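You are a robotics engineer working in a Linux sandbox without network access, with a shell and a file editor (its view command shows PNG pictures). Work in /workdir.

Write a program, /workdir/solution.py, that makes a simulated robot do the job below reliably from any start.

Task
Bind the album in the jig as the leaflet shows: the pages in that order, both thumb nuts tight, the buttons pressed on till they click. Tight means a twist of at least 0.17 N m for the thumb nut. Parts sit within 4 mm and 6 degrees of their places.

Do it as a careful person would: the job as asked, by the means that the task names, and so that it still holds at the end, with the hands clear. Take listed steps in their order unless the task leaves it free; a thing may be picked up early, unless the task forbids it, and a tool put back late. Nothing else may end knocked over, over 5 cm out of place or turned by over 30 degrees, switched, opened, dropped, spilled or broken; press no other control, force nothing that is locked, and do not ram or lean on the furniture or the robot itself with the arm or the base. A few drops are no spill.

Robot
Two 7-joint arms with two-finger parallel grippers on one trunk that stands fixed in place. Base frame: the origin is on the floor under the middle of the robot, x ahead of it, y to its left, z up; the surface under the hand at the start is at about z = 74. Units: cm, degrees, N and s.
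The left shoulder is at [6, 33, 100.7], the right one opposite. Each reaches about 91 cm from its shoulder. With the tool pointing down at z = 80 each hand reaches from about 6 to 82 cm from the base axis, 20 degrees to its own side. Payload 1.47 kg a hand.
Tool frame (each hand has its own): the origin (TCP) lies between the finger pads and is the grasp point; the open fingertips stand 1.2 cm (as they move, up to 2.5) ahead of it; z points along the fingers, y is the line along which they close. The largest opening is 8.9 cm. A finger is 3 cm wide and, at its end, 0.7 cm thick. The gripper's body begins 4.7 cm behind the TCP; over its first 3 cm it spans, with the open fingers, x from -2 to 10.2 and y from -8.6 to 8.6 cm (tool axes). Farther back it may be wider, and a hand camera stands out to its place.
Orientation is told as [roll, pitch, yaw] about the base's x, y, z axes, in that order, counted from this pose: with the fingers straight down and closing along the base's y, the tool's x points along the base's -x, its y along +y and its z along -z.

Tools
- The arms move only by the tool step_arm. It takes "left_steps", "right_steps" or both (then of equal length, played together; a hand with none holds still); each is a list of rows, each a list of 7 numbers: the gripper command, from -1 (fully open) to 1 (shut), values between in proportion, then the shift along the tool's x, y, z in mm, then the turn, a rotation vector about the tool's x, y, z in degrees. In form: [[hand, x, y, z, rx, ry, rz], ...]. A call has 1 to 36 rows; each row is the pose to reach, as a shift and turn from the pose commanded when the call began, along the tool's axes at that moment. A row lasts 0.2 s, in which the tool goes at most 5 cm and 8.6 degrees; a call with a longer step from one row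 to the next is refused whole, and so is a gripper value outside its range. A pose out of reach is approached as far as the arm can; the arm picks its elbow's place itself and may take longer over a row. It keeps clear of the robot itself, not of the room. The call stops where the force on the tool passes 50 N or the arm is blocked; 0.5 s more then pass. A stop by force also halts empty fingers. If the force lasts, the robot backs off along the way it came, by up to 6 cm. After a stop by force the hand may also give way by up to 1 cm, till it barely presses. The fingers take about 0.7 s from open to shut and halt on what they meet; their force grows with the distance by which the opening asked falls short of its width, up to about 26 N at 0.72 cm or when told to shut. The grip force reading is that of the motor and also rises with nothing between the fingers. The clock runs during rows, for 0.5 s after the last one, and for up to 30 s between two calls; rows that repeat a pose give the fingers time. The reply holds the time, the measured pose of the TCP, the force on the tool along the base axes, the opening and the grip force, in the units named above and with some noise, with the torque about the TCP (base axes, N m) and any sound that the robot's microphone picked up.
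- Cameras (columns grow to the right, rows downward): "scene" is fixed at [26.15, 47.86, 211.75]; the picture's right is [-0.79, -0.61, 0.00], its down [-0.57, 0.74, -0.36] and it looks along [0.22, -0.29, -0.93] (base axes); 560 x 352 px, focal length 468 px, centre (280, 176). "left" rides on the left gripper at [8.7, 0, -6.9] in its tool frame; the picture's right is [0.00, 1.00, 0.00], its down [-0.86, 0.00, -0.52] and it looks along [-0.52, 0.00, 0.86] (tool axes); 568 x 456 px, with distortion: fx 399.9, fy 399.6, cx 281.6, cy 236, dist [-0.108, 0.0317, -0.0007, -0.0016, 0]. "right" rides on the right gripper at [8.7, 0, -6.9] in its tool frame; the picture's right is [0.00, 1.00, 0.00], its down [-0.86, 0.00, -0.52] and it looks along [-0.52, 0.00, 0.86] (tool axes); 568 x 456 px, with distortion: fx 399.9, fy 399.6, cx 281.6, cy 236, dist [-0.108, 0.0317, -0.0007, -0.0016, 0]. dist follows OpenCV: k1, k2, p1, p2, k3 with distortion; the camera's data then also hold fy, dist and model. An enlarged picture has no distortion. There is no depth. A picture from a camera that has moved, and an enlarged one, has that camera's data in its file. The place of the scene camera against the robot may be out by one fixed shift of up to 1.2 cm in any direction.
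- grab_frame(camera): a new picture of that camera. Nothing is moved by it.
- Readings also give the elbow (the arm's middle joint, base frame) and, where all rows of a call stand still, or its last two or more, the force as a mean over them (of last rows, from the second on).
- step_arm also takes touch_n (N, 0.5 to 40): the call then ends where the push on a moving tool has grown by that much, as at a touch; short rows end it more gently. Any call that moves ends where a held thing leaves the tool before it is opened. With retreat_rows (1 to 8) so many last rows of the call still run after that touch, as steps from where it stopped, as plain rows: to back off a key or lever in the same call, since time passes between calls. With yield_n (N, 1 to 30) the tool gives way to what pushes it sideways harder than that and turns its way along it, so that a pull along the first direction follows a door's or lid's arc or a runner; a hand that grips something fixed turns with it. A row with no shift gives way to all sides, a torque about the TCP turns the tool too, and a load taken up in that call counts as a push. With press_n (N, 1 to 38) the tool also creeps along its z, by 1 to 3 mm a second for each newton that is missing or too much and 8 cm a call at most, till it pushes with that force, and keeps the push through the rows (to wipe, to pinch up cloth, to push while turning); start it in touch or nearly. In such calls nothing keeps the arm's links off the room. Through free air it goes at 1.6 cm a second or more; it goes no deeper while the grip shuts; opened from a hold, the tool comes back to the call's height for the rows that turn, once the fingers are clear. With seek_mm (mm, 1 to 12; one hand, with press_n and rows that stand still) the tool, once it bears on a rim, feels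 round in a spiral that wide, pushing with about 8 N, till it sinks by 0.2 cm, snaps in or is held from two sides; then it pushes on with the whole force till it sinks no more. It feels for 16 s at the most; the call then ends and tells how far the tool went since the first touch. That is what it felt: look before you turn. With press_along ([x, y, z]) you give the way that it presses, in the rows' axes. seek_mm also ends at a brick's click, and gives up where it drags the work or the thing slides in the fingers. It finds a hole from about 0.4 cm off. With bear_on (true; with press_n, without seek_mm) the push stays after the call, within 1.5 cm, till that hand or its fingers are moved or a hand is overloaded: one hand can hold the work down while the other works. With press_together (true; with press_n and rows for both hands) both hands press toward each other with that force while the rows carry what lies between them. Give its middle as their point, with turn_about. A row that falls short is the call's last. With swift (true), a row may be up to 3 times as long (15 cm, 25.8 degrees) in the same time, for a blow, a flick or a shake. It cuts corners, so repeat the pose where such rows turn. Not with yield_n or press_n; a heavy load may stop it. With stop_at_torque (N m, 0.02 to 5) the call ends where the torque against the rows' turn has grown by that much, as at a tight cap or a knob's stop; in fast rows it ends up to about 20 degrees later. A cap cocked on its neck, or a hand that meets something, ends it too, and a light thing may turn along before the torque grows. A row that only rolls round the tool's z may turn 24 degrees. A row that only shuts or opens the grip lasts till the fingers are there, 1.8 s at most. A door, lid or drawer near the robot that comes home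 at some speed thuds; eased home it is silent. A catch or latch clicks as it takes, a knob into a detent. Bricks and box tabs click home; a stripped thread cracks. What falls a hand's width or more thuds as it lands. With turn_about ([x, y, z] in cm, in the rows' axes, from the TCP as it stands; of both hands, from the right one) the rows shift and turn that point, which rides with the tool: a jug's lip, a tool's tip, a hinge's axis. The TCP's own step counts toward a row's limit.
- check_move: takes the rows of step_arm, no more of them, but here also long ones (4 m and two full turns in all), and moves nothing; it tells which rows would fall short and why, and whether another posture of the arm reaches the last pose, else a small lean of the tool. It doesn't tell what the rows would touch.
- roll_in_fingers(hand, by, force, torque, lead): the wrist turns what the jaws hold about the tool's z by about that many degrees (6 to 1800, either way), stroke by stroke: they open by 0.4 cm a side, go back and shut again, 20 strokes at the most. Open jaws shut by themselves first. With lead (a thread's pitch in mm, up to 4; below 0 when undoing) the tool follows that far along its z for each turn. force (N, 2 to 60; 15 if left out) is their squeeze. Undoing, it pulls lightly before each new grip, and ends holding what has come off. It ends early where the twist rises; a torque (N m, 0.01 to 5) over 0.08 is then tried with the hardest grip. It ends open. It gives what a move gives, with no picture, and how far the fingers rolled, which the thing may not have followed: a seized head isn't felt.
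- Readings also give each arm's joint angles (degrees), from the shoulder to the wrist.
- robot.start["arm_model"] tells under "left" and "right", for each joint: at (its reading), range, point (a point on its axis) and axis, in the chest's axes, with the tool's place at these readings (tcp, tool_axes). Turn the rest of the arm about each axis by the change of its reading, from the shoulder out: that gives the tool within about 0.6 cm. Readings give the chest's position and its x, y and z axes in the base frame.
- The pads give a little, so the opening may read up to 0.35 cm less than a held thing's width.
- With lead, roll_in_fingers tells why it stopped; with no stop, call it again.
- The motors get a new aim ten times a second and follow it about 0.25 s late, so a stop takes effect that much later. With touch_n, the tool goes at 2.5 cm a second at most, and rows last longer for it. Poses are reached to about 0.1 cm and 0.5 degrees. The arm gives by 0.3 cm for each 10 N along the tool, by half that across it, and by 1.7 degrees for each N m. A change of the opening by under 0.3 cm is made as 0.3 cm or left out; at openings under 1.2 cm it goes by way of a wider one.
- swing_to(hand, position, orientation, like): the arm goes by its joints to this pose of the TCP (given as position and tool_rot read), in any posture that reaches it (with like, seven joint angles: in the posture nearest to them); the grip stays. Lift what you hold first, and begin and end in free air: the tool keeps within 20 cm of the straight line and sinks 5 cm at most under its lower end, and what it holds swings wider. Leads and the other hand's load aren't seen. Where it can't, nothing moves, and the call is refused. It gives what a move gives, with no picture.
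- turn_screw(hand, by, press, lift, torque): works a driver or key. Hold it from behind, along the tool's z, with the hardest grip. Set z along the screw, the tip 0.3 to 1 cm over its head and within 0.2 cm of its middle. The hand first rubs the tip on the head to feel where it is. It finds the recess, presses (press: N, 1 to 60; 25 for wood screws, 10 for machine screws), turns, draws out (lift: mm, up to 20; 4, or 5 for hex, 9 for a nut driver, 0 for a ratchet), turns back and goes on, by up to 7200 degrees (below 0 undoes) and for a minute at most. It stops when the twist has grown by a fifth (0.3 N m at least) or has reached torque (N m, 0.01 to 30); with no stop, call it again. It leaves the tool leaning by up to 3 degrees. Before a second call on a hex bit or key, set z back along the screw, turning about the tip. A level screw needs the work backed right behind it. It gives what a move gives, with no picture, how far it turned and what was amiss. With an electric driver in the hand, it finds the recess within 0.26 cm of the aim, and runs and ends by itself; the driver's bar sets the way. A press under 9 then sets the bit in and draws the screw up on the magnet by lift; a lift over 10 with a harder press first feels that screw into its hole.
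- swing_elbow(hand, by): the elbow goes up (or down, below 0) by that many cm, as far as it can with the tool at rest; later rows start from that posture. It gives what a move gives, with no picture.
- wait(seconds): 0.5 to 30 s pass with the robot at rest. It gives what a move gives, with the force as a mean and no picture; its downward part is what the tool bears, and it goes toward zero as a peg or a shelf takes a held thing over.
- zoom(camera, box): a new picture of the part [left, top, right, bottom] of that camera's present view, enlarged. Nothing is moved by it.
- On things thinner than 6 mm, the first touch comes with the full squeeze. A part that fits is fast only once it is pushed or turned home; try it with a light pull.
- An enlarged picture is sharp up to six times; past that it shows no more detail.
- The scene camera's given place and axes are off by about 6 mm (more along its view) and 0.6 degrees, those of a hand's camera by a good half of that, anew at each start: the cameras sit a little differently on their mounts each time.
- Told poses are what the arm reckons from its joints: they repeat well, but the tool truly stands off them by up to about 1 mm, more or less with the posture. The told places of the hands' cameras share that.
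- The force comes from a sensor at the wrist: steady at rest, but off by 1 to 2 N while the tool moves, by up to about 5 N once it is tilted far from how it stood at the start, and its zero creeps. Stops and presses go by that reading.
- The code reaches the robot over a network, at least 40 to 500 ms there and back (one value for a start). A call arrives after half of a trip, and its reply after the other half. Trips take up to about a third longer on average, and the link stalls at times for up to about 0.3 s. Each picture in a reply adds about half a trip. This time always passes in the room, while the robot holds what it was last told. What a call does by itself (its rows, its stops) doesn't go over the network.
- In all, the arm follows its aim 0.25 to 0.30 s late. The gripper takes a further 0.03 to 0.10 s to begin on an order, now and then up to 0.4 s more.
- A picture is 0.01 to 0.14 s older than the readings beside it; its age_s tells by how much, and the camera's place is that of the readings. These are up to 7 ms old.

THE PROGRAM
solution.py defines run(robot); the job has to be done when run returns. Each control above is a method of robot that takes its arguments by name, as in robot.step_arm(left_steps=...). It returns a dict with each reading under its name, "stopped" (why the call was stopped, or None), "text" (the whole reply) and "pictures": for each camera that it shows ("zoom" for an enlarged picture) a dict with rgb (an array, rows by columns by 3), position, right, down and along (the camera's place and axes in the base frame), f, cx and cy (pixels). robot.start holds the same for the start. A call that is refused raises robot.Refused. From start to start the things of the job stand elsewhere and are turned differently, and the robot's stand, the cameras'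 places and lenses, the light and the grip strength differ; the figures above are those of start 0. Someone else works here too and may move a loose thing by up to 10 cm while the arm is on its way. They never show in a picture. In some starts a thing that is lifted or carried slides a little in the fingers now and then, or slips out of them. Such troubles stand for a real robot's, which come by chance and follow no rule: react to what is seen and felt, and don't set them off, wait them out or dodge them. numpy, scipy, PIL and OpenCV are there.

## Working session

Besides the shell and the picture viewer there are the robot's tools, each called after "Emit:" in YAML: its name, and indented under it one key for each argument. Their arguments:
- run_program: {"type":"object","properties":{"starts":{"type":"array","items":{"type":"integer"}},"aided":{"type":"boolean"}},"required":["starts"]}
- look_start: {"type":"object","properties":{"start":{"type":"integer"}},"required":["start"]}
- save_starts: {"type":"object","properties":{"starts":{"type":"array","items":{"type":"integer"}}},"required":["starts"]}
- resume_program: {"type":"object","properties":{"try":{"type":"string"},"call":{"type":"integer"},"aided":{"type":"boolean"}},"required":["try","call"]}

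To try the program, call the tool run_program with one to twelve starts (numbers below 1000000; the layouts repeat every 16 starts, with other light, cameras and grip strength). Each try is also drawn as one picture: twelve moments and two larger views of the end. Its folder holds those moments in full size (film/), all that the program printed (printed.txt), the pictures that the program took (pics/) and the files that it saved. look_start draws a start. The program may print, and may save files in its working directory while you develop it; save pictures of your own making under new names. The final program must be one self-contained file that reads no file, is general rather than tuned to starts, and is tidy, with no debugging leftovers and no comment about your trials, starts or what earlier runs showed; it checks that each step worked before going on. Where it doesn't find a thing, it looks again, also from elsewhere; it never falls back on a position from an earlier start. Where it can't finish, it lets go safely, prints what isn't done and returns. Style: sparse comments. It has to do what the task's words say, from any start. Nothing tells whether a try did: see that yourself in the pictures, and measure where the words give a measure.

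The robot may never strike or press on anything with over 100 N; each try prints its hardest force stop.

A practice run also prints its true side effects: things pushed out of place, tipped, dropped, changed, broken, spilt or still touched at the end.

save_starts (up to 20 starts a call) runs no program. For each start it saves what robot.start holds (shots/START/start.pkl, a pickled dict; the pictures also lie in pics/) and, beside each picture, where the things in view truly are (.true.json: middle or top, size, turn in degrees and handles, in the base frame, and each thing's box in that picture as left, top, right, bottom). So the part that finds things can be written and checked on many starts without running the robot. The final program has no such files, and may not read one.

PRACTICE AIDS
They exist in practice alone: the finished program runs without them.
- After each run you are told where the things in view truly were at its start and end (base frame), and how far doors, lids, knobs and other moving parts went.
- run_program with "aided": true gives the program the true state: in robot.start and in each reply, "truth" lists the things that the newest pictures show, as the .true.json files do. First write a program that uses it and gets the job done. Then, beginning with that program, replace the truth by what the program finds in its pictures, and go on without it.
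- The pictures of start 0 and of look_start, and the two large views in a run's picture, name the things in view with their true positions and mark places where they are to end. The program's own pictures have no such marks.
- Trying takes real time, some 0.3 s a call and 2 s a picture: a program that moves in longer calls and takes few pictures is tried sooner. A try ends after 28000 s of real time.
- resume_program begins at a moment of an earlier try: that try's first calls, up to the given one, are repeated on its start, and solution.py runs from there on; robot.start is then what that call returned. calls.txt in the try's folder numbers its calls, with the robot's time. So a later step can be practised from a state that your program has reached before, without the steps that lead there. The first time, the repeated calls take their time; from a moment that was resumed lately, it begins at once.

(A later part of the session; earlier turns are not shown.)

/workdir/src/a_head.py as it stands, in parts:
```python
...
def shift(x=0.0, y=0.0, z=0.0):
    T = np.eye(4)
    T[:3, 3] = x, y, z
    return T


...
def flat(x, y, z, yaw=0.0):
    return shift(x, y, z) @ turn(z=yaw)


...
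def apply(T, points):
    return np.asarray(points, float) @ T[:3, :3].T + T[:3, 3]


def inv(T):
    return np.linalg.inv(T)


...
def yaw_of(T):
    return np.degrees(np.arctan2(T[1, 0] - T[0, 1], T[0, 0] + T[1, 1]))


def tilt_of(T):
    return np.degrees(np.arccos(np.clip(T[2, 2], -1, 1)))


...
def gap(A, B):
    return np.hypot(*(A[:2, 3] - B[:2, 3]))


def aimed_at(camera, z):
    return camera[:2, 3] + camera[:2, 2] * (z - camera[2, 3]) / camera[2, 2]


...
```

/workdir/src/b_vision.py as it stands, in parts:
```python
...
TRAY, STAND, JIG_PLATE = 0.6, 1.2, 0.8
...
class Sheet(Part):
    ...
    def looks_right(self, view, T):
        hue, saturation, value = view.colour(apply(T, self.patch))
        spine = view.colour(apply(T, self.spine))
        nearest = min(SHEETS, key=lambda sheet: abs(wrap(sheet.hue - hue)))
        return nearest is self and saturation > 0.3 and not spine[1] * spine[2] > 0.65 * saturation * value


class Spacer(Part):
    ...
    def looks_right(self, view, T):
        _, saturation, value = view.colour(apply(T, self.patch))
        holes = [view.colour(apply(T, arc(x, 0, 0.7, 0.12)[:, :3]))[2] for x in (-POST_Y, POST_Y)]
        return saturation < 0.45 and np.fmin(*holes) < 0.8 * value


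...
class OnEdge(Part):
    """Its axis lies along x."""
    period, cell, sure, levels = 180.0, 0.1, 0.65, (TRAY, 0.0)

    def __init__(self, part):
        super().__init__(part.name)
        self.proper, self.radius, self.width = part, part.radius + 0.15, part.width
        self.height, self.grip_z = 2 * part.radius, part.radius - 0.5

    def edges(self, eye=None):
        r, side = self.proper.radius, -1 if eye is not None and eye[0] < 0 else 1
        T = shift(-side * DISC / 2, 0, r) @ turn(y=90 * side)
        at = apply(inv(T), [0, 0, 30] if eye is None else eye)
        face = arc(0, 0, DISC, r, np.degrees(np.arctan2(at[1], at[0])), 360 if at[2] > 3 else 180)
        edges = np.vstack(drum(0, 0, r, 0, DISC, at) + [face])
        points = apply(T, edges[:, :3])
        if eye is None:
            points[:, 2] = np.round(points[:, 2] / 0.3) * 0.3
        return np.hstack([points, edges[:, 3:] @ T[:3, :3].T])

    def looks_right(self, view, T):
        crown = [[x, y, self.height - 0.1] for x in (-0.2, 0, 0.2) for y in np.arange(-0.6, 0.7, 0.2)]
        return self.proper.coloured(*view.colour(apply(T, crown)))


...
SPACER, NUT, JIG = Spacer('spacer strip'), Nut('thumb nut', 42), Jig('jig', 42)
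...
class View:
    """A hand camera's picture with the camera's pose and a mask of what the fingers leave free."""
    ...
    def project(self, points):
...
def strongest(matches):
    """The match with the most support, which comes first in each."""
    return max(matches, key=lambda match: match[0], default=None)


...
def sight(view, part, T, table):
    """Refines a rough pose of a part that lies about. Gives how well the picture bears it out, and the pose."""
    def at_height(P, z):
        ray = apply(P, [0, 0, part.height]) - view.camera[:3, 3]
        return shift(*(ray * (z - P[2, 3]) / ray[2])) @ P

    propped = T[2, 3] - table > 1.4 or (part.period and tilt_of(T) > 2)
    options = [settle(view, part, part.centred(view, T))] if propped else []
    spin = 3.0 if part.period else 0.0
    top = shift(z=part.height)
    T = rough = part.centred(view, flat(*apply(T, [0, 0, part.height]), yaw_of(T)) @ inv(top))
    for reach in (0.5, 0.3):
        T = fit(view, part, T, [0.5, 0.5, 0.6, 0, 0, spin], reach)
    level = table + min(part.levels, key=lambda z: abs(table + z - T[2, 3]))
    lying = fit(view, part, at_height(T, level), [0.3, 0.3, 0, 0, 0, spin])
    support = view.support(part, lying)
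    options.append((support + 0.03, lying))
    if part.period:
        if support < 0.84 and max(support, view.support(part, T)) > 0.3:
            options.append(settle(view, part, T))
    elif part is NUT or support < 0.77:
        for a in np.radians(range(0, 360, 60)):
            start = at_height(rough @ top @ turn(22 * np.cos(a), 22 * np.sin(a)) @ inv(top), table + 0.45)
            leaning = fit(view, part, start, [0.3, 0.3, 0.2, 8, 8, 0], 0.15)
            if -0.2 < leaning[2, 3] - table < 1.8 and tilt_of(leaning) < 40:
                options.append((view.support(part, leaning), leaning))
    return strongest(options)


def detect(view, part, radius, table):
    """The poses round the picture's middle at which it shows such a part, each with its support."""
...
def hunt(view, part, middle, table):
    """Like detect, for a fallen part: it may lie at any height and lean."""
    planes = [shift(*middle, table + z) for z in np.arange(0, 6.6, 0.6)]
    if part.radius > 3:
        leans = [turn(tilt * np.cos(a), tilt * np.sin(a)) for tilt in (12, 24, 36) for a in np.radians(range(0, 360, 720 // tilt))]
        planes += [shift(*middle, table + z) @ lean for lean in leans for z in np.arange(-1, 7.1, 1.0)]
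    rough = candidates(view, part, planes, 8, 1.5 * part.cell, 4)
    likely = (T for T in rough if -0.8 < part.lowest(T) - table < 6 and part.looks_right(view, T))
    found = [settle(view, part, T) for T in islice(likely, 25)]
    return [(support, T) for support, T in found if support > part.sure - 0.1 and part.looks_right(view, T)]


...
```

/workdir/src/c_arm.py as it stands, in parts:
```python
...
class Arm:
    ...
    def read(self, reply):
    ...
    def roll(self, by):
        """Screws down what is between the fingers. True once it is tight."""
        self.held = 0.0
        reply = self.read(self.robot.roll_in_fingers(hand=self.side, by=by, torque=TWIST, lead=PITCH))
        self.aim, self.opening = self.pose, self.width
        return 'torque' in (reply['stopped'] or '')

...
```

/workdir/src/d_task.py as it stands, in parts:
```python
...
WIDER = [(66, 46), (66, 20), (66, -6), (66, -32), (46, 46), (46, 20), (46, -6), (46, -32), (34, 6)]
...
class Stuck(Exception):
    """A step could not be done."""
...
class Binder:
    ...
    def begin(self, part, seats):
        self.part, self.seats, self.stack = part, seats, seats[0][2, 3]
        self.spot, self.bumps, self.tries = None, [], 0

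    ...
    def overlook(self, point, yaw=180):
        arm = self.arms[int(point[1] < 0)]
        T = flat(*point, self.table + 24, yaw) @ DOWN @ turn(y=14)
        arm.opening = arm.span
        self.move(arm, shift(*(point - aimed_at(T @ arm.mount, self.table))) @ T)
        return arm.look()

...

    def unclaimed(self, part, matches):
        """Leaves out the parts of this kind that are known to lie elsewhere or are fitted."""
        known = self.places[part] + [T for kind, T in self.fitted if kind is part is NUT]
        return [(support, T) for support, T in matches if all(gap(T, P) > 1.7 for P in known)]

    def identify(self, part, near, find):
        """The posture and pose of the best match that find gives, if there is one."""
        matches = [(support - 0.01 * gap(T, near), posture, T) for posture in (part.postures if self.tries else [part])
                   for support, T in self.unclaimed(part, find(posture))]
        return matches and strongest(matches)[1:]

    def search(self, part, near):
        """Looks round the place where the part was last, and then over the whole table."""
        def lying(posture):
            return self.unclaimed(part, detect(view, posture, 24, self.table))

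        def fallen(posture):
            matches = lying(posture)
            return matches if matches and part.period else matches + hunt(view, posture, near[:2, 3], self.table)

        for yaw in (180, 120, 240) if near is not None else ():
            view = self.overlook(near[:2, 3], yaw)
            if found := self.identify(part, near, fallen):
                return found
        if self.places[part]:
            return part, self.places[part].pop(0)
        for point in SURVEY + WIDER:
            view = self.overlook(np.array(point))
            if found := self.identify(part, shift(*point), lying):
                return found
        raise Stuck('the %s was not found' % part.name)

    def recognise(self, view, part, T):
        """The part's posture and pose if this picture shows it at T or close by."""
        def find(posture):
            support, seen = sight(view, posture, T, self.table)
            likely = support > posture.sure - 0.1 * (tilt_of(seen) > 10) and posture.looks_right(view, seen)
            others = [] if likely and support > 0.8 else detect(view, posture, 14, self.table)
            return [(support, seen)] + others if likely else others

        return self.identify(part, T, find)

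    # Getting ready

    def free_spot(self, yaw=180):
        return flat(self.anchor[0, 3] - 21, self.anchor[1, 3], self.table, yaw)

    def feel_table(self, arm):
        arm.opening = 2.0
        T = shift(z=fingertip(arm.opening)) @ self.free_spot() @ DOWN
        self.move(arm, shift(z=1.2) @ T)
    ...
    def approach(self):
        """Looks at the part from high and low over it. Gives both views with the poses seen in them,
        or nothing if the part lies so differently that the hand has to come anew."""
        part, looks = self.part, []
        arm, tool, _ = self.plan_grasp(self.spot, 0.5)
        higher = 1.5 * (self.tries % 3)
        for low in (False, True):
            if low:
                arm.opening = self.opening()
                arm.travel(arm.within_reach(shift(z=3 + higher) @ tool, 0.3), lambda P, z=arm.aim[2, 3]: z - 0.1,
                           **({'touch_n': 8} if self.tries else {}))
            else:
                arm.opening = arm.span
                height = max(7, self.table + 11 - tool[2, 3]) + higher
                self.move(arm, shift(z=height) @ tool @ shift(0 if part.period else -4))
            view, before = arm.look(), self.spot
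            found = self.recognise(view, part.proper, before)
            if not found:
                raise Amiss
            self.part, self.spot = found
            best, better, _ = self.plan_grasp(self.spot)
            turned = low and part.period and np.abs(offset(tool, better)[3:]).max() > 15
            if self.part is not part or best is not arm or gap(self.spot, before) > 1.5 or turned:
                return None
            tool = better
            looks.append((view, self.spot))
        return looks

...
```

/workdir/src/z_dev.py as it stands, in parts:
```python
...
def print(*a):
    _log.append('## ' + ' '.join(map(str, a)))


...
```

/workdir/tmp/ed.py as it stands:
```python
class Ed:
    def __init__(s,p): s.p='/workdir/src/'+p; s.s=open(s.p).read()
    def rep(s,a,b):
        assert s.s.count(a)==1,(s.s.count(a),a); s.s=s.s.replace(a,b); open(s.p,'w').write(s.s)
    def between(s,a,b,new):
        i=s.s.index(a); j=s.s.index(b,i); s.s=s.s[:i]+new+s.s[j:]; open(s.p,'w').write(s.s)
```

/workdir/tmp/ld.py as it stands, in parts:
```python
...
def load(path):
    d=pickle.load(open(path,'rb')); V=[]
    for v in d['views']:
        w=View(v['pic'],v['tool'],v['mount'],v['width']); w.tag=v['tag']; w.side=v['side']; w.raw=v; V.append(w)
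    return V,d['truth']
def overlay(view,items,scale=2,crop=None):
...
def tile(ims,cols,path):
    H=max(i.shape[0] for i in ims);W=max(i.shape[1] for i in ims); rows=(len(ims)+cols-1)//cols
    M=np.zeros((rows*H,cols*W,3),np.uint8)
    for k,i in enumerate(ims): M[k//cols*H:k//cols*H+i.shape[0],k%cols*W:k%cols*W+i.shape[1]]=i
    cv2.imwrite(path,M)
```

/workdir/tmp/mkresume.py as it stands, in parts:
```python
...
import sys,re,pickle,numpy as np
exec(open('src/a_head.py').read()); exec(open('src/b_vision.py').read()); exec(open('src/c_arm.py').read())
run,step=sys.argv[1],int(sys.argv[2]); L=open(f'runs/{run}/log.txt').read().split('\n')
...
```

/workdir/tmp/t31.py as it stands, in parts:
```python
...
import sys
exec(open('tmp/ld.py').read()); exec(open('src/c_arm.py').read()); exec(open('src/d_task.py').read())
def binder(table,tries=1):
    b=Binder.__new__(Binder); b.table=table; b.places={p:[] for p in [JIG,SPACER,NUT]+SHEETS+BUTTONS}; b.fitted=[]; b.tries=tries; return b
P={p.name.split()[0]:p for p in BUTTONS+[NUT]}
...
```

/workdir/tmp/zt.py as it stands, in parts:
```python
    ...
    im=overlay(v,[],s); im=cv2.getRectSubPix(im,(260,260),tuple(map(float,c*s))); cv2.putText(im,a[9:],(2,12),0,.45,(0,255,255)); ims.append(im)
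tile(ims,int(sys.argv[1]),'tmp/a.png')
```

```bash
cd /workdir && cat > tmp/t32.py <<'EOF'
import sys
src=open('tmp/t31.py').read().split("if __name__")[0]; exec(src)
CASES={'022_start48':[77,78,79],'022_start49':[63,64,65,66],'022_start58':[73,74,75],'022_start51':[88],'022_start52':[82,69,80],'022_start61':[79,80,81],'022_start60':[110,111]}
out=[]
for run in list(CASES)+['028_start2','028_start8','028_start12']:
    D=pickle.load(open(f'runs/{run}/data.pkl','rb'))['views']
    idx=CASES.get(run) or [i for i,d in enumerate(D) if d['tag'].startswith('_run')]
    table=float([l for l in open(f'runs/{run}/log.txt') if l.startswith('## < feel_table')][-1].split()[-1].strip('()').split(',')[-1])
    for i in idx:
        d=D[i]
        c=[t for t in d['truth'] or [] if t['name'].split()[0] in P and t['name'].split()[-1] in('nut','button') or 'nut' in t['name']]
        cam=d['tool']@d['mount']; aim=aimed_at(cam,74.5)
        c=[t for t in c if t['tilt']>3 or t['centre'][2]>76.2] or c
        if not c: print(run,i,'none'); continue
        t=min(c,key=lambda t:np.hypot(*(np.array(t['centre'][:2])-d['tool'][:2,3])))
        out.append(dict(run=run,i=i,v=d,table=table,t=t)); print(run,i,d['tag'],t['name'],t['centre'],t['tilt'],t['size'],'h %.1f'%(d['tool'][2,3]-74),'off %.1f'%np.hypot(*(np.array(t['centre'][:2])-d['tool'][:2,3])))
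pickle.dump(out,open('tmp/fallen.pkl','wb'))
EOF
python3 tmp/t32.py
```

```text
022_start48 77 overlook<search thumb nut [49.2, 10.2, 74.6] 180 [2.5, 2.5, 1.3] h 24.0 off 10.7
022_start48 78 approach<take thumb nut [49.2, 10.2, 74.6] 180 [2.5, 2.5, 1.3] h 14.1 off 3.8
022_start48 79 approach<take thumb nut [49.2, 10.2, 74.6] 180 [2.5, 2.5, 1.3] h 9.0 off 0.0
022_start49 63 overlook<search thumb nut [56.2, -14.7, 75.2] 180 [2.5, 2.5, 1.3] h 23.9 off 8.8
022_start49 64 approach<take thumb nut [56.2, -14.7, 75.2] 180 [2.5, 2.5, 1.3] h 12.5 off 4.1
022_start49 65 approach<take thumb nut [56.2, -14.7, 75.2] 180 [2.5, 2.5, 1.3] h 8.0 off 0.1
022_start49 66 overlook<search thumb nut [56.2, -14.7, 75.2] 180 [2.5, 2.5, 1.3] h 24.1 off 3.6
022_start58 73 overlook<search thumb nut [42.8, -3.9, 74.6] 180 [2.5, 2.5, 1.3] h 24.0 off 6.6
022_start58 74 approach<take thumb nut [42.8, -3.9, 74.6] 180 [2.5, 2.5, 1.3] h 14.0 off 3.8
022_start58 75 approach<take thumb nut [42.8, -3.9, 74.6] 180 [2.5, 2.5, 1.3] h 9.0 off 0.2
022_start51 88 overlook<search thumb nut [53.1, -0.5, 74.6] 180 [2.5, 2.5, 1.3] h 24.0 off 7.1
022_start52 82 approach<take thumb nut [57.1, 18.9, 75.0] 159 [2.5, 2.5, 1.3] h 9.0 off 0.1
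022_start52 69 overlook<search thumb nut [56.1, 14.4, 81.3] 0 [2.5, 2.5, 1.3] h 24.0 off 3.2
022_start52 80 overlook<search thumb nut [57.1, 18.9, 75.0] 159 [2.5, 2.5, 1.3] h 24.0 off 9.2
022_start61 79 overlook<search thumb nut [52.1, 10.7, 75.2] 90 [2.5, 2.5, 1.3] h 23.9 off 6.5
022_start61 80 overlook<search thumb nut [52.1, 10.7, 75.2] 90 [2.5, 2.5, 1.3] h 23.9 off 8.3
022_start61 81 overlook<search thumb nut [52.1, 10.7, 75.2] 90 [2.5, 2.5, 1.3] h 23.9 off 9.8
022_start60 110 overlook<search green snap button [71.0, 13.7, 80.5] 0 [2.0, 1.9, 0.9] h 23.9 off 3.1
022_start60 111 approach<take thumb nut [60.2, 12.5, 80.7] 0 [2.5, 2.5, 1.3] h 12.5 off 5.2
028_start2 18 _run<run thumb nut [36.2, -1.1, 75.2] 90 [2.5, 2.5, 1.3] h 7.9 off 3.7
028_start2 19 _run<run thumb nut [36.2, -1.1, 75.2] 90 [2.5, 2.5, 1.3] h 5.4 off 0.3
028_start2 25 _run<run green snap button [36.5, -0.6, 75.0] 90 [2.0, 1.9, 0.9] h 8.0 off 4.2
028_start2 26 _run<run green snap button [36.5, -0.6, 75.0] 90 [2.0, 1.9, 0.9] h 5.5 off 0.3
028_start2 27 _run<run green snap button [36.1, -0.7, 74.4] 180 [2.0, 1.9, 0.9] h 8.0 off 4.1
028_start2 28 _run<run green snap button [36.1, -0.7, 74.4] 180 [2.0, 1.9, 0.9] h 5.4 off 0.1
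028_start2 29 _run<run green snap button [35.9, -0.8, 75.0] 90 [2.0, 1.9, 0.9] h 8.0 off 4.1
028_start2 30 _run<run green snap button [35.9, -0.8, 75.0] 90 [2.0, 1.9, 0.9] h 5.5 off 0.3
028_start2 31 _run<run green snap button [36.3, -0.8, 74.4] 0 [2.0, 1.9, 0.9] h 8.0 off 0.1
028_start8 12 _run<run thumb nut [31.6, 6.8, 75.3] 90 [2.5, 2.5, 1.3] h 8.0 off 3.8
028_start8 13 _run<run thumb nut [31.6, 6.8, 75.3] 90 [2.5, 2.5, 1.3] h 5.5 off 0.4
028_start8 14 none
028_start8 15 none
028_start8 16 _run<run thumb nut [31.2, 7.3, 75.2] 90 [2.5, 2.5, 1.3] h 8.0 off 4.3
028_start8 17 _run<run thumb nut [31.2, 7.3, 75.2] 90 [2.5, 2.5, 1.3] h 5.5 off 0.3
028_start8 18 _run<run thumb nut [31.3, 7.1, 74.6] 0 [2.5, 2.5, 1.3] h 8.0 off 0.1
028_start8 23 _run<run green snap button [31.2, 5.1, 74.4] 0 [2.0, 1.9, 0.9] h 8.1 off 2.1
028_start8 24 _run<run green snap button [31.2, 5.1, 74.4] 0 [2.0, 1.9, 0.9] h 5.6 off 2.0
028_start8 25 _run<run green snap button [32.4, 2.1, 74.4] 180 [2.0, 1.9, 0.9] h 8.0 off 1.4
028_start8 26 _run<run green snap button [32.4, 2.1, 74.4] 180 [2.0, 1.9, 0.9] h 5.5 off 5.1
028_start12 14 _run<run thumb nut [45.2, 9.6, 75.2] 90 [2.5, 2.5, 1.3] h 8.0 off 4.0
028_start12 15 _run<run thumb nut [45.2, 9.6, 75.2] 90 [2.5, 2.5, 1.3] h 5.5 off 0.1
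028_start12 16 _run<run thumb nut [45.2, 9.8, 74.6] 180 [2.5, 2.5, 1.3] h 8.0 off 4.2
028_start12 17 _run<run thumb nut [45.2, 9.8, 74.6] 180 [2.5, 2.5, 1.3] h 5.5 off 0.1
028_start12 18 _run<run thumb nut [45.1, 9.9, 75.2] 90 [2.5, 2.5, 1.3] h 8.1 off 4.3
028_start12 19 _run<run thumb nut [45.1, 9.9, 75.2] 90 [2.5, 2.5, 1.3] h 5.6 off 0.2
028_start12 20 _run<run thumb nut [56.7, -4.0, 74.9] 25 [2.5, 2.5, 1.3] h 8.0 off 17.9
028_start12 25 _run<run green snap button [44.9, 8.3, 74.4] 180 [2.0, 1.9, 0.9] h 8.0 off 5.3
028_start12 26 _run<run green snap button [44.9, 8.3, 74.4] 180 [2.0, 1.9, 0.9] h 5.5 off 1.3
```

```bash
cd /workdir && python3 - <<'EOF'
exec(open('/workdir/tmp/ed.py').read())
d=Ed('b_vision.py')
d.rep("    elif part is NUT or support < 0.77:\n","    elif part is NUT or (part is part.proper and support < 0.77):\n")
d.rep("    if part.period:\n        if support < 0.84 and","    if part.radius > 3:\n        if support < 0.84 and")
d.rep("    propped = T[2, 3] - table > 1.4 or (part.period and tilt_of(T) > 2)","    propped = T[2, 3] - table > 1.4 or (part.radius > 3 and tilt_of(T) > 2)")
EOF
cat > tmp/t33.py <<'EOF'
import sys
exec(open('tmp/t31.py').read().split("if __name__")[0])
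D=pickle.load(open('tmp/fallen.pkl','rb')); rng=np.random.default_rng(0)
for d in D[int(sys.argv[1])::int(sys.argv[2])]:
    t=d['t']; part=P[t['name'].split()[0]]; v=d['v']; C=np.array(t['centre'])
    view=View(v['pic'],v['tool'],v['mount'],v['width']); b=binder(d['table'])
    px=view.project(C)
    if not(10<px[0]<558 and 10<px[1]<446) or np.hypot(*(C[:2]-v['tool'][:2,3]))>12: continue
    T=flat(*(C[:2]+rng.uniform(-.3,.3,2)),C[2]-0.6); t0=time.time(); seen={}
    ident=b.identify
    def spy(part,near,find):
        def f(p):
            m=find(p); seen[type(p).__name__[:2]]=[round(float(s),2) for s,Q in sorted(m,key=lambda m:-m[0]) if gap(Q,shift(*C))<1.5][:1]; return m
        return ident(part,near,f)
    b.identify=spy
    if v['tag'].startswith('overlook'):
        b.overlook=lambda *a:view; b.places[part]=[]
        class Done(Exception): pass
        SURVEY=WIDER=[]
        try: r=b.search(part,shift(*(C[:2]+rng.uniform(-3,3,2)),74))
        except Stuck: r=None
    else: r=b.recognise(view,part,T)
    want='OnEdge' if 60<t['tilt']<120 else 'Upturned' if t['tilt']>120 else type(part).__name__
    e=r and apply(r[1],[0,0,r[0].height*.5])-C
    ok=bool(r) and type(r[0]).__name__==want and np.hypot(*e[:2])<.4
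    print('ok ' if ok else 'BAD',d['run'][4:],d['i'],v['tag'][:4],t['name'][:5],t['tilt'],'->',r and (type(r[0]).__name__,np.round(e,1).tolist(),round(tilt_of(r[1])),round(yaw_of(r[1]))),seen,'%.0fs'%(time.time()-t0))
EOF
cat > tmp/par.sh <<'EOF'
#!/bin/sh
cd /workdir; export OMP_NUM_THREADS=1 OPENBLAS_NUM_THREADS=1
python3 $1 0 2 $2 $3 > tmp/o1.txt 2>&1 & python3 $1 1 2 $2 $3 > tmp/o2.txt 2>&1; wait; cat tmp/o1.txt tmp/o2.txt
EOF
chmod +x tmp/par.sh; tmp/par.sh tmp/t33.py | sort -k2,3
```

```text
ok  start12 14 _run thumb 90 -> ('OnEdge', [-0.1, 0.1, 0.0], 0, 90) {'Nu': [], 'Up': [], 'On': [0.82]} 3s
ok  start12 15 _run thumb 90 -> ('OnEdge', [-0.1, 0.2, 0.0], 0, 89) {'Nu': [], 'Up': [], 'On': [0.89]} 4s
ok  start12 16 _run thumb 180 -> ('Upturned', [-0.1, -0.1, 0.1], 0, 0) {'Nu': [0.94], 'Up': [0.97], 'On': []} 1s
ok  start12 17 _run thumb 180 -> ('Upturned', [-0.1, -0.1, 0.1], 0, 0) {'Nu': [0.72], 'Up': [0.92], 'On': []} 3s
ok  start12 18 _run thumb 90 -> ('OnEdge', [0.0, -0.3, 0.0], 0, 90) {'Nu': [], 'Up': [], 'On': [0.77]} 3s
ok  start12 25 _run green 180 -> ('Upturned', [0.0, -0.1, 0.6], 0, 0) {'Bu': [0.81], 'Up': [0.95], 'On': []} 3s
ok  start12 26 _run green 180 -> ('Upturned', [0.0, 0.0, 0.1], 0, 0) {'Bu': [], 'Up': [0.91], 'On': []} 3s
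ok  start2 18 _run thumb 90 -> ('OnEdge', [0.0, 0.2, -0.0], 0, 90) {'Nu': [], 'Up': [], 'On': [0.82]} 3s
ok  start2 19 _run thumb 90 -> ('OnEdge', [0.0, 0.2, -0.0], 0, 89) {'Nu': [], 'Up': [], 'On': [0.9]} 4s
ok  start2 25 _run green 90 -> ('OnEdge', [-0.0, -0.1, -0.1], 0, 88) {'Bu': [], 'Up': [], 'On': [0.77]} 3s
ok  start2 26 _run green 90 -> ('OnEdge', [-0.1, -0.1, -0.1], 0, 94) {'Bu': [], 'Up': [], 'On': [0.7]} 3s
ok  start2 27 _run green 180 -> ('Upturned', [-0.1, 0.1, 0.6], 0, 0) {'Bu': [0.79], 'Up': [0.95], 'On': []} 2s
ok  start2 28 _run green 180 -> ('Upturned', [-0.1, 0.4, 0.6], 0, 0) {'Bu': [0.74], 'Up': [0.86], 'On': []} 3s
ok  start2 29 _run green 90 -> ('OnEdge', [0.0, -0.1, -0.1], 0, 93) {'Bu': [], 'Up': [], 'On': [0.86]} 3s
ok  start2 30 _run green 90 -> ('OnEdge', [0.0, -0.1, -0.1], 0, 94) {'Bu': [], 'Up': [], 'On': [0.85]} 3s
ok  start2 31 _run green 0 -> ('Button', [-0.0, 0.0, 0.0], 0, 0) {'Bu': [0.84], 'Up': [], 'On': []} 2s
ok  start48 77 over thumb 180 -> ('Upturned', [-0.0, -0.0, 0.0], 0, 0) {'Nu': [0.89], 'Up': [0.95], 'On': [0.73]} 7s
ok  start48 79 appr thumb 180 -> ('Upturned', [-0.0, 0.0, 0.1], 0, 0) {'Nu': [0.77], 'Up': [0.94], 'On': []} 3s
ok  start49 63 over thumb 180 -> ('Upturned', [0.1, -0.0, 0.1], 0, 0) {'Nu': [0.93], 'Up': [0.94], 'On': []} 8s
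ok  start49 66 over thumb 180 -> ('Upturned', [0.0, -0.1, 0.1], 0, 0) {'Nu': [0.94], 'Up': [0.95], 'On': []} 8s
ok  start51 88 over thumb 180 -> ('Upturned', [0.0, -0.0, 0.0], 0, 0) {'Nu': [0.94], 'Up': [0.95], 'On': []} 8s
ok  start52 80 over thumb 159 -> ('Upturned', [-0.1, 0.2, -0.2], 13, 0) {'Nu': [0.77], 'Up': [0.87], 'On': []} 10s
ok  start58 75 appr thumb 180 -> ('Upturned', [0.1, -0.0, 0.1], 0, 0) {'Nu': [0.83], 'Up': [0.96], 'On': []} 2s
ok  start60 111 appr thumb 0 -> ('Nut', [0.0, 0.0, 0.0], 1, 0) {'Nu': [0.9], 'Up': [], 'On': []} 2s
ok  start61 81 over thumb 90 -> ('OnEdge', [0.0, 0.2, 0.0], 0, 111) {'Nu': [], 'Up': [], 'On': [0.75]} 7s
ok  start8 12 _run thumb 90 -> ('OnEdge', [-0.0, 0.2, -0.1], 0, 90) {'Nu': [], 'Up': [], 'On': [0.81]} 3s
ok  start8 13 _run thumb 90 -> ('OnEdge', [-0.0, 0.1, -0.1], 0, 89) {'Nu': [], 'Up': [], 'On': [0.85]} 3s
ok  start8 16 _run thumb 90 -> ('OnEdge', [0.0, -0.3, 0.0], 0, 90) {'Nu': [], 'Up': [], 'On': [0.74]} 3s
ok  start8 17 _run thumb 90 -> ('OnEdge', [0.1, -0.3, 0.0], 0, 91) {'Nu': [], 'Up': [], 'On': [0.83]} 3s
ok  start8 18 _run thumb 0 -> ('Nut', [0.0, -0.0, 0.1], 0, 0) {'Nu': [0.92], 'Up': [], 'On': [0.66]} 2s
ok  start8 23 _run green 0 -> ('Button', [0.0, 0.0, 0.1], 0, 0) {'Bu': [0.83], 'Up': [], 'On': []} 2s
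ok  start8 24 _run green 0 -> ('Button', [0.1, 0.1, 0.1], 28, 2) {'Bu': [0.75], 'Up': [], 'On': []} 3s
ok  start8 25 _run green 180 -> ('Upturned', [-0.0, 0.4, 0.7], 0, 0) {'Bu': [], 'Up': [0.88], 'On': []} 3s
ok  start8 26 _run green 180 -> ('Upturned', [0.0, -0.0, 0.1], 0, 0) {'Bu': [], 'Up': [0.87], 'On': []} 3s
BAD start12 19 _run thumb 90 -> [] {'Nu': [], 'Up': [], 'On': []} 4s
BAD start48 78 appr thumb 180 -> ('Nut', [-0.0, -0.0, 0.0], 0, 0) {'Nu': [0.98], 'Up': [0.97], 'On': []} 1s
BAD start49 64 appr thumb 180 -> ('Nut', [0.0, 0.0, 0.1], 0, 0) {'Nu': [0.95], 'Up': [0.95], 'On': []} 2s
BAD start49 65 appr thumb 180 -> ('Nut', [0.1, -2.9, 0.1], 0, 0) {'Nu': [], 'Up': [0.9], 'On': []} 3s
BAD start52 69 over thumb 0 -> ('Nut', [-0.5, 0.0, -0.8], 9, 0) {'Nu': [0.92], 'Up': [0.81], 'On': []} 8s
BAD start52 82 appr thumb 159 -> ('Nut', [-0.3, -0.1, -0.6], 21, 4) {'Nu': [0.76], 'Up': [0.75], 'On': []} 4s
BAD start58 73 over thumb 180 -> ('Nut', [0.1, -0.1, 0.1], 0, 0) {'Nu': [1.0], 'Up': [0.96], 'On': []} 8s
BAD start58 74 appr thumb 180 -> ('Nut', [0.1, -0.1, 0.1], 0, 0) {'Nu': [0.99], 'Up': [0.98], 'On': []} 2s
BAD start60 110 over green 0 -> ('Button', [-2.3, 0.0, -6.1], 0, 0) {'Bu': [0.88], 'Up': [], 'On': []} 5s
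BAD start61 79 over thumb 90 -> ('Nut', [0.3, -14.7, -0.2], 22, 4) {'Nu': [], 'Up': [], 'On': [0.58]} 7s
BAD start61 80 over thumb 90 -> ('OnEdge', [3.0, -4.4, 3.1], 11, 4) {'Nu': [], 'Up': [], 'On': []} 7s
```

```bash
cd /workdir && cat > tmp/t34.py <<'EOF'
import sys
exec(open('tmp/t31.py').read().split("if __name__")[0])
D=pickle.load(open('tmp/fallen.pkl','rb')); ims=[]
for a in sys.argv[1:]:
    r,i=a.split(':'); d=[d for d in D if d['run'].endswith('start'+r) and d['i']==int(i)][0]
    v=d['v']; view=View(v['pic'],v['tool'],v['mount'],v['width']); c=view.project(np.array(d['t']['centre'],float))
    W=90 if v['tag'].startswith('over') else 200; s=300/W
    im=cv2.getRectSubPix(overlay(view,[],s),(300,300),tuple(map(float,c*s))); cv2.putText(im,a,(2,12),0,.45,(0,255,255)); ims.append(im)
tile(ims,4,'tmp/a.png')
EOF
python3 tmp/t34.py 60:110 52:69 61:79 61:80 12:19 58:73 58:74 52:82
```

```text
(no output)
```

View /workdir/tmp/a.png

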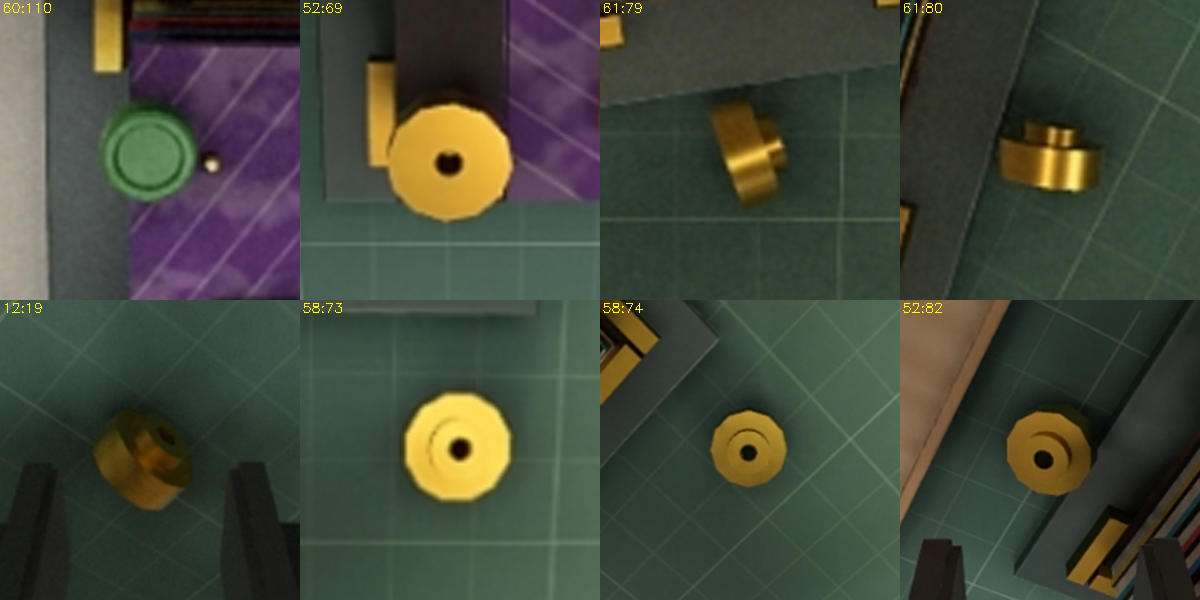

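```bash
cd /workdir && python3 - <<'EOF'
exec(open('/workdir/tmp/ed.py').read())
d=Ed('d_task.py')
d.between("    def identify(self","    def search(self",'''    def rests(self, T):
        """Whether a round part could lie at T, neither in the air nor inside the jig or the album."""
        x, y, z = apply(inv(self.anchor), T[:3, 3])
        beyond = max(abs(x) - 7, abs(y) - 4.7)
        if z > self.stack - 0.9:
            return beyond < 1
        return beyond > 0.5 and (-0.45 if beyond < 1.9 else -1.4) < z < 1.4

    def identify(self, part, near, find):
        """The posture and pose of the best match that find gives, if there is one."""
        matches = [(support - 0.01 * gap(T, near) + 0.05 * (posture is self.part), posture, T)
                   for posture in (part.postures if self.lost else [part])
                   for support, T in self.unclaimed(part, find(posture)) if part.period or self.rests(T)]
        return matches and strongest(matches)[1:]

''')
d.rep("        for yaw in (180, 120, 240) if near is not None else ():","        self.lost = near is not None or not self.places[part]\n        for yaw in np.roll([180, 240, 120], self.tries - 1) if near is not None else ():")
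d.rep("self.spot, self.bumps, self.tries = None, [], 0","self.spot, self.bumps, self.tries, self.lost = None, [], 0, False")
d=Ed('b_vision.py')
d.rep("period, cell, sure, levels = 180.0, 0.1, 0.65, (TRAY, 0.0)","period, cell, sure, levels = 180.0, 0.1, 0.58, (TRAY, 0.0)")
EOF
sed -i 's/^def binder(table,tries=1):/def anchor_of(run):\n    l=[l for l in open(f"runs\/{run}\/log.txt") if l.startswith("## < find_jig")][-1]; v=[float(x) for x in re.findall(r"-?[0-9.]+",l[13:])]; return flat(*v[:4])\ndef binder(table,run,part,tries=1):/; s/b.tries=tries; return b/b.tries=tries; b.lost=True; b.part=part; b.stack=5.3; b.anchor=anchor_of(run); return b/; s/binder(d\[.table.\])/binder(d["table"],d["run"],part)/' tmp/t31.py
sed -i "s/binder(d\['table'\])/binder(d['table'],d['run'],part)/" tmp/t33.py
python3 - <<'EOF'
s=open('/workdir/tmp/t33.py').read()
s=s.replace("    T=flat(","    want='OnEdge' if 60<t['tilt']<120 else 'Upturned' if t['tilt']>120 else type(part).__name__\n    b.places[part]=[shift(*o['centre']) for o in v['truth'] if o['name']==t['name'] and o is not t and o['centre']!=t['centre']]\n    T=flat(",1)
s=s.replace("b.overlook=lambda *a:view; b.places[part]=[]","b.overlook=lambda *a:view")
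s=s.replace("    print('ok '","    if not ok: print('ok '")
open('/workdir/tmp/t33.py','w').write(s)
EOF
tmp/par.sh tmp/t33.py | sort -k2,3; tmp/par.sh tmp/t31.py
```

```text
BAD start12 16 _run thumb 180 -> ('Nut', [-0.0, -0.0, 0.0], 0, 0) {'Nu': [0.94], 'Up': [0.97], 'On': []} 1s
BAD start12 19 _run thumb 90 -> [] {'Nu': [], 'Up': [], 'On': []} 4s
BAD start48 78 appr thumb 180 -> ('Nut', [-0.0, -0.0, 0.0], 0, 0) {'Nu': [0.98], 'Up': [0.97], 'On': []} 1s
BAD start49 63 over thumb 180 -> ('Nut', [0.1, -0.1, -0.5], 0, 0) {'Nu': [0.93], 'Up': [0.94], 'On': []} 7s
BAD start49 64 appr thumb 180 -> ('Nut', [0.0, 0.0, 0.1], 0, 0) {'Nu': [0.95], 'Up': [0.95], 'On': []} 1s
BAD start49 66 over thumb 180 -> ('Nut', [0.1, -0.1, 0.1], 0, 0) {'Nu': [0.94], 'Up': [0.95], 'On': []} 9s
BAD start51 88 over thumb 180 -> ('Nut', [0.2, -0.0, 0.0], 0, 0) {'Nu': [0.94], 'Up': [0.95], 'On': []} 8s
BAD start52 69 over thumb 0 -> ('Nut', [-0.5, 0.0, -0.8], 9, 0) {'Nu': [0.92], 'Up': [0.81], 'On': []} 7s
BAD start52 82 appr thumb 159 -> ('Nut', [-0.3, -0.1, -0.6], 21, 4) {'Nu': [0.76], 'Up': [0.75], 'On': []} 4s
BAD start58 73 over thumb 180 -> ('Nut', [0.1, -0.1, 0.1], 0, 0) {'Nu': [1.0], 'Up': [0.96], 'On': []} 9s
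BAD start58 74 appr thumb 180 -> ('Nut', [0.1, -0.1, 0.1], 0, 0) {'Nu': [0.99], 'Up': [0.98], 'On': []} 2s
BAD start60 110 over green 0 -> ('OnEdge', [11.9, 10.9, -4.9], 0, -1) {'Bu': [0.88], 'Up': [], 'On': []} 5s
BAD start61 79 over thumb 90 -> ('OnEdge', [-2.6, 15.4, 0.6], 0, 0) {'Nu': [], 'Up': [], 'On': [0.58]} 7s
BAD start61 80 over thumb 90 -> ('OnEdge', [4.5, -4.9, 1.4], 3, 98) {'Nu': [], 'Up': [], 'On': []} 7s
018_start20 93 pink tilt 0 [2.0, 1.9, 0.9] -> ('Button', 0.86, [0.35, 0.31, 0.69], 0) own 0.89
019_start46 64 thumb tilt 0 [2.5, 2.5, 1.3] -> ('Nut', 0.9, [-0.32, -0.06, -0.21], 19) own 0.90
72 2 172.9893660545349
018_start19 87 pink tilt 0 [2.0, 1.9, 0.9] -> ('Button', 0.88, [0.34, -0.32, 0.72], 0) own 0.91
72 1 182.56316757202148
```

```bash
cd /workdir && cat > tmp/t35.py <<'EOF'
import sys
exec(open('tmp/t31.py').read().split("if __name__")[0])
D=pickle.load(open('tmp/fallen.pkl','rb'))
for a in sys.argv[3].split(',')[int(sys.argv[1])::2]:
    r,i=a.split(':'); d=[d for d in D if d['run'].endswith('start'+r) and d['i']==int(i)][0]
    t=d['t']; part=P[t['name'].split()[0]]; v=d['v']; C=np.array(t['centre'])
    view=View(v['pic'],v['tool'],v['mount'],v['width']); b=binder(d['table'],d['run'],part)
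    print(a,C, np.round(apply(inv(b.anchor),C),1))
    for p in part.postures:
        for nm,m in (('det',detect(view,p,24,b.table)),('hunt',hunt(view,p,C[:2]+1,b.table))):
            m=sorted(m,key=lambda m:-m[0]); print('  ',type(p).__name__,nm,[(round(s,2),np.round(apply(inv(b.anchor),T[:3,3]),1).tolist(),int(b.rests(T))) for s,T in m[:5]])
EOF
tmp/par.sh tmp/t35.py 60:110,61:79,61:80,61:81,12:19,52:69
```

```text
60:110 [71.  13.7 80.5] [5.  4.3 5.7]
   Button det [(0.89, [2.7, 4.3, -0.8], 0)]
   Button hunt [(0.89, [3.4, 4.2, 1.5], 0), (0.89, [3.4, 4.2, 1.3], 0), (0.89, [3.2, 4.2, 1.0], 0), (0.88, [3.3, 4.2, 1.1], 0), (0.88, [3.5, 4.3, 1.7], 0)]
   Upturned det []
   Upturned hunt []
   OnEdge det [(0.66, [16.7, 15.4, -0.2], 1)]
   OnEdge hunt []
61:80 [52.1 10.7 75.2] [-10.7   0.3   0.4]
   Nut det []
   Nut hunt []
   Upturned det []
   Upturned hunt []
   OnEdge det []
   OnEdge hunt [(0.58, [-7.9, -4.5, 1.9], 0), (0.57, [-8.0, -4.5, 1.9], 0), (0.53, [-8.2, -4.5, 2.4], 0), (0.52, [-8.2, -4.5, 2.4], 0), (0.51, [-7.0, -5.2, 0.5], 0)]
12:19 [45.1  9.9 75.2] [-20.9   0.1   0.4]
   Nut det []
   Nut hunt []
   Upturned det []
   Upturned hunt []
   OnEdge det []
   OnEdge hunt [(0.84, [-21.0, -0.1, -0.8], 1), (0.84, [-21.0, -0.1, -0.7], 1), (0.84, [-21.0, -0.1, -0.7], 1), (0.84, [-21.0, -0.1, -0.8], 1), (0.84, [-21.0, -0.1, -0.7], 1)]
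61:79 [52.1 10.7 75.2] [-10.7   0.3   0.4]
   Nut det [(0.97, [-12.6, -14.5, -0.4], 1)]
   Nut hunt []
   Upturned det []
   Upturned hunt []
   OnEdge det [(0.78, [-11.1, 15.9, -0.2], 1), (0.74, [-5.6, 15.1, -0.2], 1), (0.6, [-7.5, -4.3, -0.2], 1)]
   OnEdge hunt [(0.6, [-7.6, -4.1, 0.4], 1), (0.58, [-7.6, -4.0, 0.8], 1), (0.57, [-10.5, 0.5, 1.9], 0), (0.55, [-10.5, 0.5, 1.9], 0), (0.55, [-7.7, -3.9, 1.7], 0)]
61:81 [52.1 10.7 75.2] [-10.7   0.3   0.4]
   Nut det []
   Nut hunt []
   Upturned det []
   Upturned hunt []
   OnEdge det [(0.75, [-10.7, 0.5, -0.8], 1), (0.69, [-11.2, 16.2, -0.2], 1)]
   OnEdge hunt [(0.73, [-10.7, 0.6, -0.6], 1), (0.73, [-10.7, 0.5, -0.8], 1), (0.73, [-10.7, 0.5, -0.9], 1), (0.73, [-10.7, 0.5, -0.7], 1), (0.73, [-10.7, 0.4, -1.0], 1)]
52:69 [56.1 14.4 81.3] [-5.9 -2.9  6.5]
   Nut det [(0.91, [17.9, -6.9, -0.2], 1)]
   Nut hunt [(0.92, [-5.9, -3.5, 5.0], 1), (0.92, [-5.9, -3.5, 5.0], 1), (0.92, [-5.9, -3.5, 5.1], 1), (0.92, [-5.9, -3.5, 5.1], 1), (0.92, [-5.9, -3.5, 5.1], 1)]
   Upturned det []
   Upturned hunt [(0.81, [-5.9, -3.5, 5.4], 1), (0.81, [-5.9, -3.5, 5.5], 1), (0.81, [-5.9, -3.5, 5.4], 1), (0.81, [-5.9, -3.5, 5.4], 1), (0.81, [-5.9, -3.5, 5.4], 1)]
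   OnEdge det [(0.62, [6.1, 5.2, -0.8], 0)]
   OnEdge hunt [(0.62, [-7.8, 4.2, -5.0], 0), (0.62, [-7.7, 4.1, -5.6], 0), (0.62, [-7.7, 4.1, -5.8], 0), (0.6, [-8.0, 4.1, -6.5], 0), (0.59, [-7.8, 4.2, -3.8], 0)]
```

```bash
cd /workdir && python3 - <<'EOF'
exec(open('/workdir/tmp/ed.py').read())
d=Ed('d_task.py')
d.between("    def unclaimed(self","    # Getting ready",'''    def unclaimed(self, part, matches):
        """Leaves out the parts of this kind that are fitted or known to lie elsewhere, and repeated false alarms."""
        known = self.places[part] + [T for kind, T in self.fitted if kind is part is NUT]
        return [(support, T) for support, T in matches
                if all(gap(T, P) > 1.7 for P in known) and sum(gap(T, P) < 1.7 for P in self.false_alarms) < 2]

    def resting(self, view, matches):
        """One picture tells a round part's height poorly: moves it onto the album or drops it if it is in the air."""
        for support, T in matches:
            ray = T[:3, 3] - view.camera[:3, 3]
            height = T[2, 3] - self.anchor[2, 3]
            on_top = shift(*(ray * (self.stack - min(height, self.stack)) / ray[2])) @ T
            if np.all(np.abs(apply(inv(self.anchor), on_top[:3, 3])[:2]) < [7.3, 5.0]):
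                yield support, on_top
            elif abs(height) < 1.4:
                yield support, T

    def identify(self, view, part, near, find):
        """The posture and pose of the best match that find gives, if there is one."""
        matches = []
        for posture in part.postures if self.lost else [part]:
            found = find(posture) if part.period else self.resting(view, find(posture))
            matches += [(support - 0.01 * gap(T, near) + 0.05 * (posture is self.part), posture, T)
                        for support, T in self.unclaimed(part, found)]
        return matches and strongest(matches)[1:]

    def search(self, part, near):
        """Looks round the place where the part was last, and then over the whole table."""
        def lying(posture):
            return self.unclaimed(part, detect(view, posture, 24, self.table))

        def fallen(posture):
            matches = lying(posture)
            return matches if matches and part.period else matches + hunt(view, posture, near[:2, 3], self.table)

        self.lost = near is not None or not self.places[part]
        for yaw in np.roll([180, 240, 120], self.tries - 1) if near is not None else ():
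            view = self.overlook(near[:2, 3], yaw)
            if found := self.identify(view, part, near, fallen):
                return found
        if self.places[part]:
            return part, self.places[part].pop(0)
        for point in SURVEY + WIDER:
            view = self.overlook(np.array(point))
            if found := self.identify(view, part, shift(*point), lying):
                return found
        raise Stuck('the %s was not found' % part.name)

    def recognise(self, view, part, T):
        """The part's posture and pose if this picture shows it at T or close by."""
        def find(posture):
            support, seen = sight(view, posture, T, self.table)
            likely = support > posture.sure - 0.1 * (tilt_of(seen) > 10) and posture.looks_right(view, seen)
            matches = [(support, seen)] if likely else []
            if not (likely and support > 0.8):
                matches += self.unclaimed(part, detect(view, posture, 14, self.table))
            if not matches and self.lost and posture is self.part:
                return hunt(view, posture, T[:2, 3], self.table)
            return matches

        return self.identify(view, part, T, find)

''')
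d.rep("self.spot, self.bumps, self.tries, self.lost = None, [], 0, False","self.spot, self.lost, self.tries = None, False, 0\n        self.bumps, self.false_alarms = [], []")
d.rep("            if not found:\n                raise Amiss\n            self.part, self.spot = found","            if not found:\n                if not low:\n                    self.false_alarms.append(before)\n                raise Amiss\n            self.part, self.spot = found")
d=Ed('b_vision.py')
d.rep("period, cell, sure, levels = 180.0, 0.1, 0.58, (TRAY, 0.0)","period, cell, sure, levels = 180.0, 0.1, 0.68, (TRAY, 0.0)")
EOF
sed -i 's/b.lost=True;/b.lost=True; b.false_alarms=[];/' tmp/t31.py
sed -i 's/def spy(part,near,find)/def spy(view,part,near,find)/; s/return ident(part,near,f)/return ident(view,part,near,f)/; s/^    b.identify=spy/    b.identify=spy; b.part=[p for p in part.postures if type(p).__name__==want][0] if not v["tag"].startswith("over") else part/' tmp/t33.py
tmp/par.sh tmp/t33.py | sort -k2,3
```

```text
BAD start49 63 over thumb 180 -> ('Nut', [0.1, -0.1, -0.5], 0, 0) {'Nu': [0.93], 'Up': [0.94], 'On': []} 15s
BAD start49 66 over thumb 180 -> ('Nut', [0.1, -0.1, 0.1], 0, 0) {'Nu': [0.94], 'Up': [0.95], 'On': []} 14s
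BAD start51 88 over thumb 180 -> ('Nut', [0.2, -0.0, 0.0], 0, 0) {'Nu': [0.94], 'Up': [0.95], 'On': []} 11s
BAD start58 73 over thumb 180 -> ('Nut', [0.1, -0.1, 0.1], 0, 0) {'Nu': [1.0], 'Up': [0.96], 'On': []} 11s
BAD start61 79 over thumb 90 -> ('OnEdge', [-2.6, 15.4, 0.6], 0, 0) {'Nu': [], 'Up': [], 'On': []} 12s
BAD start61 80 over thumb 90 -> ('Nut', [0.3, -14.6, 0.4], 0, 0) {'Nu': [], 'Up': [], 'On': []} 17s
```

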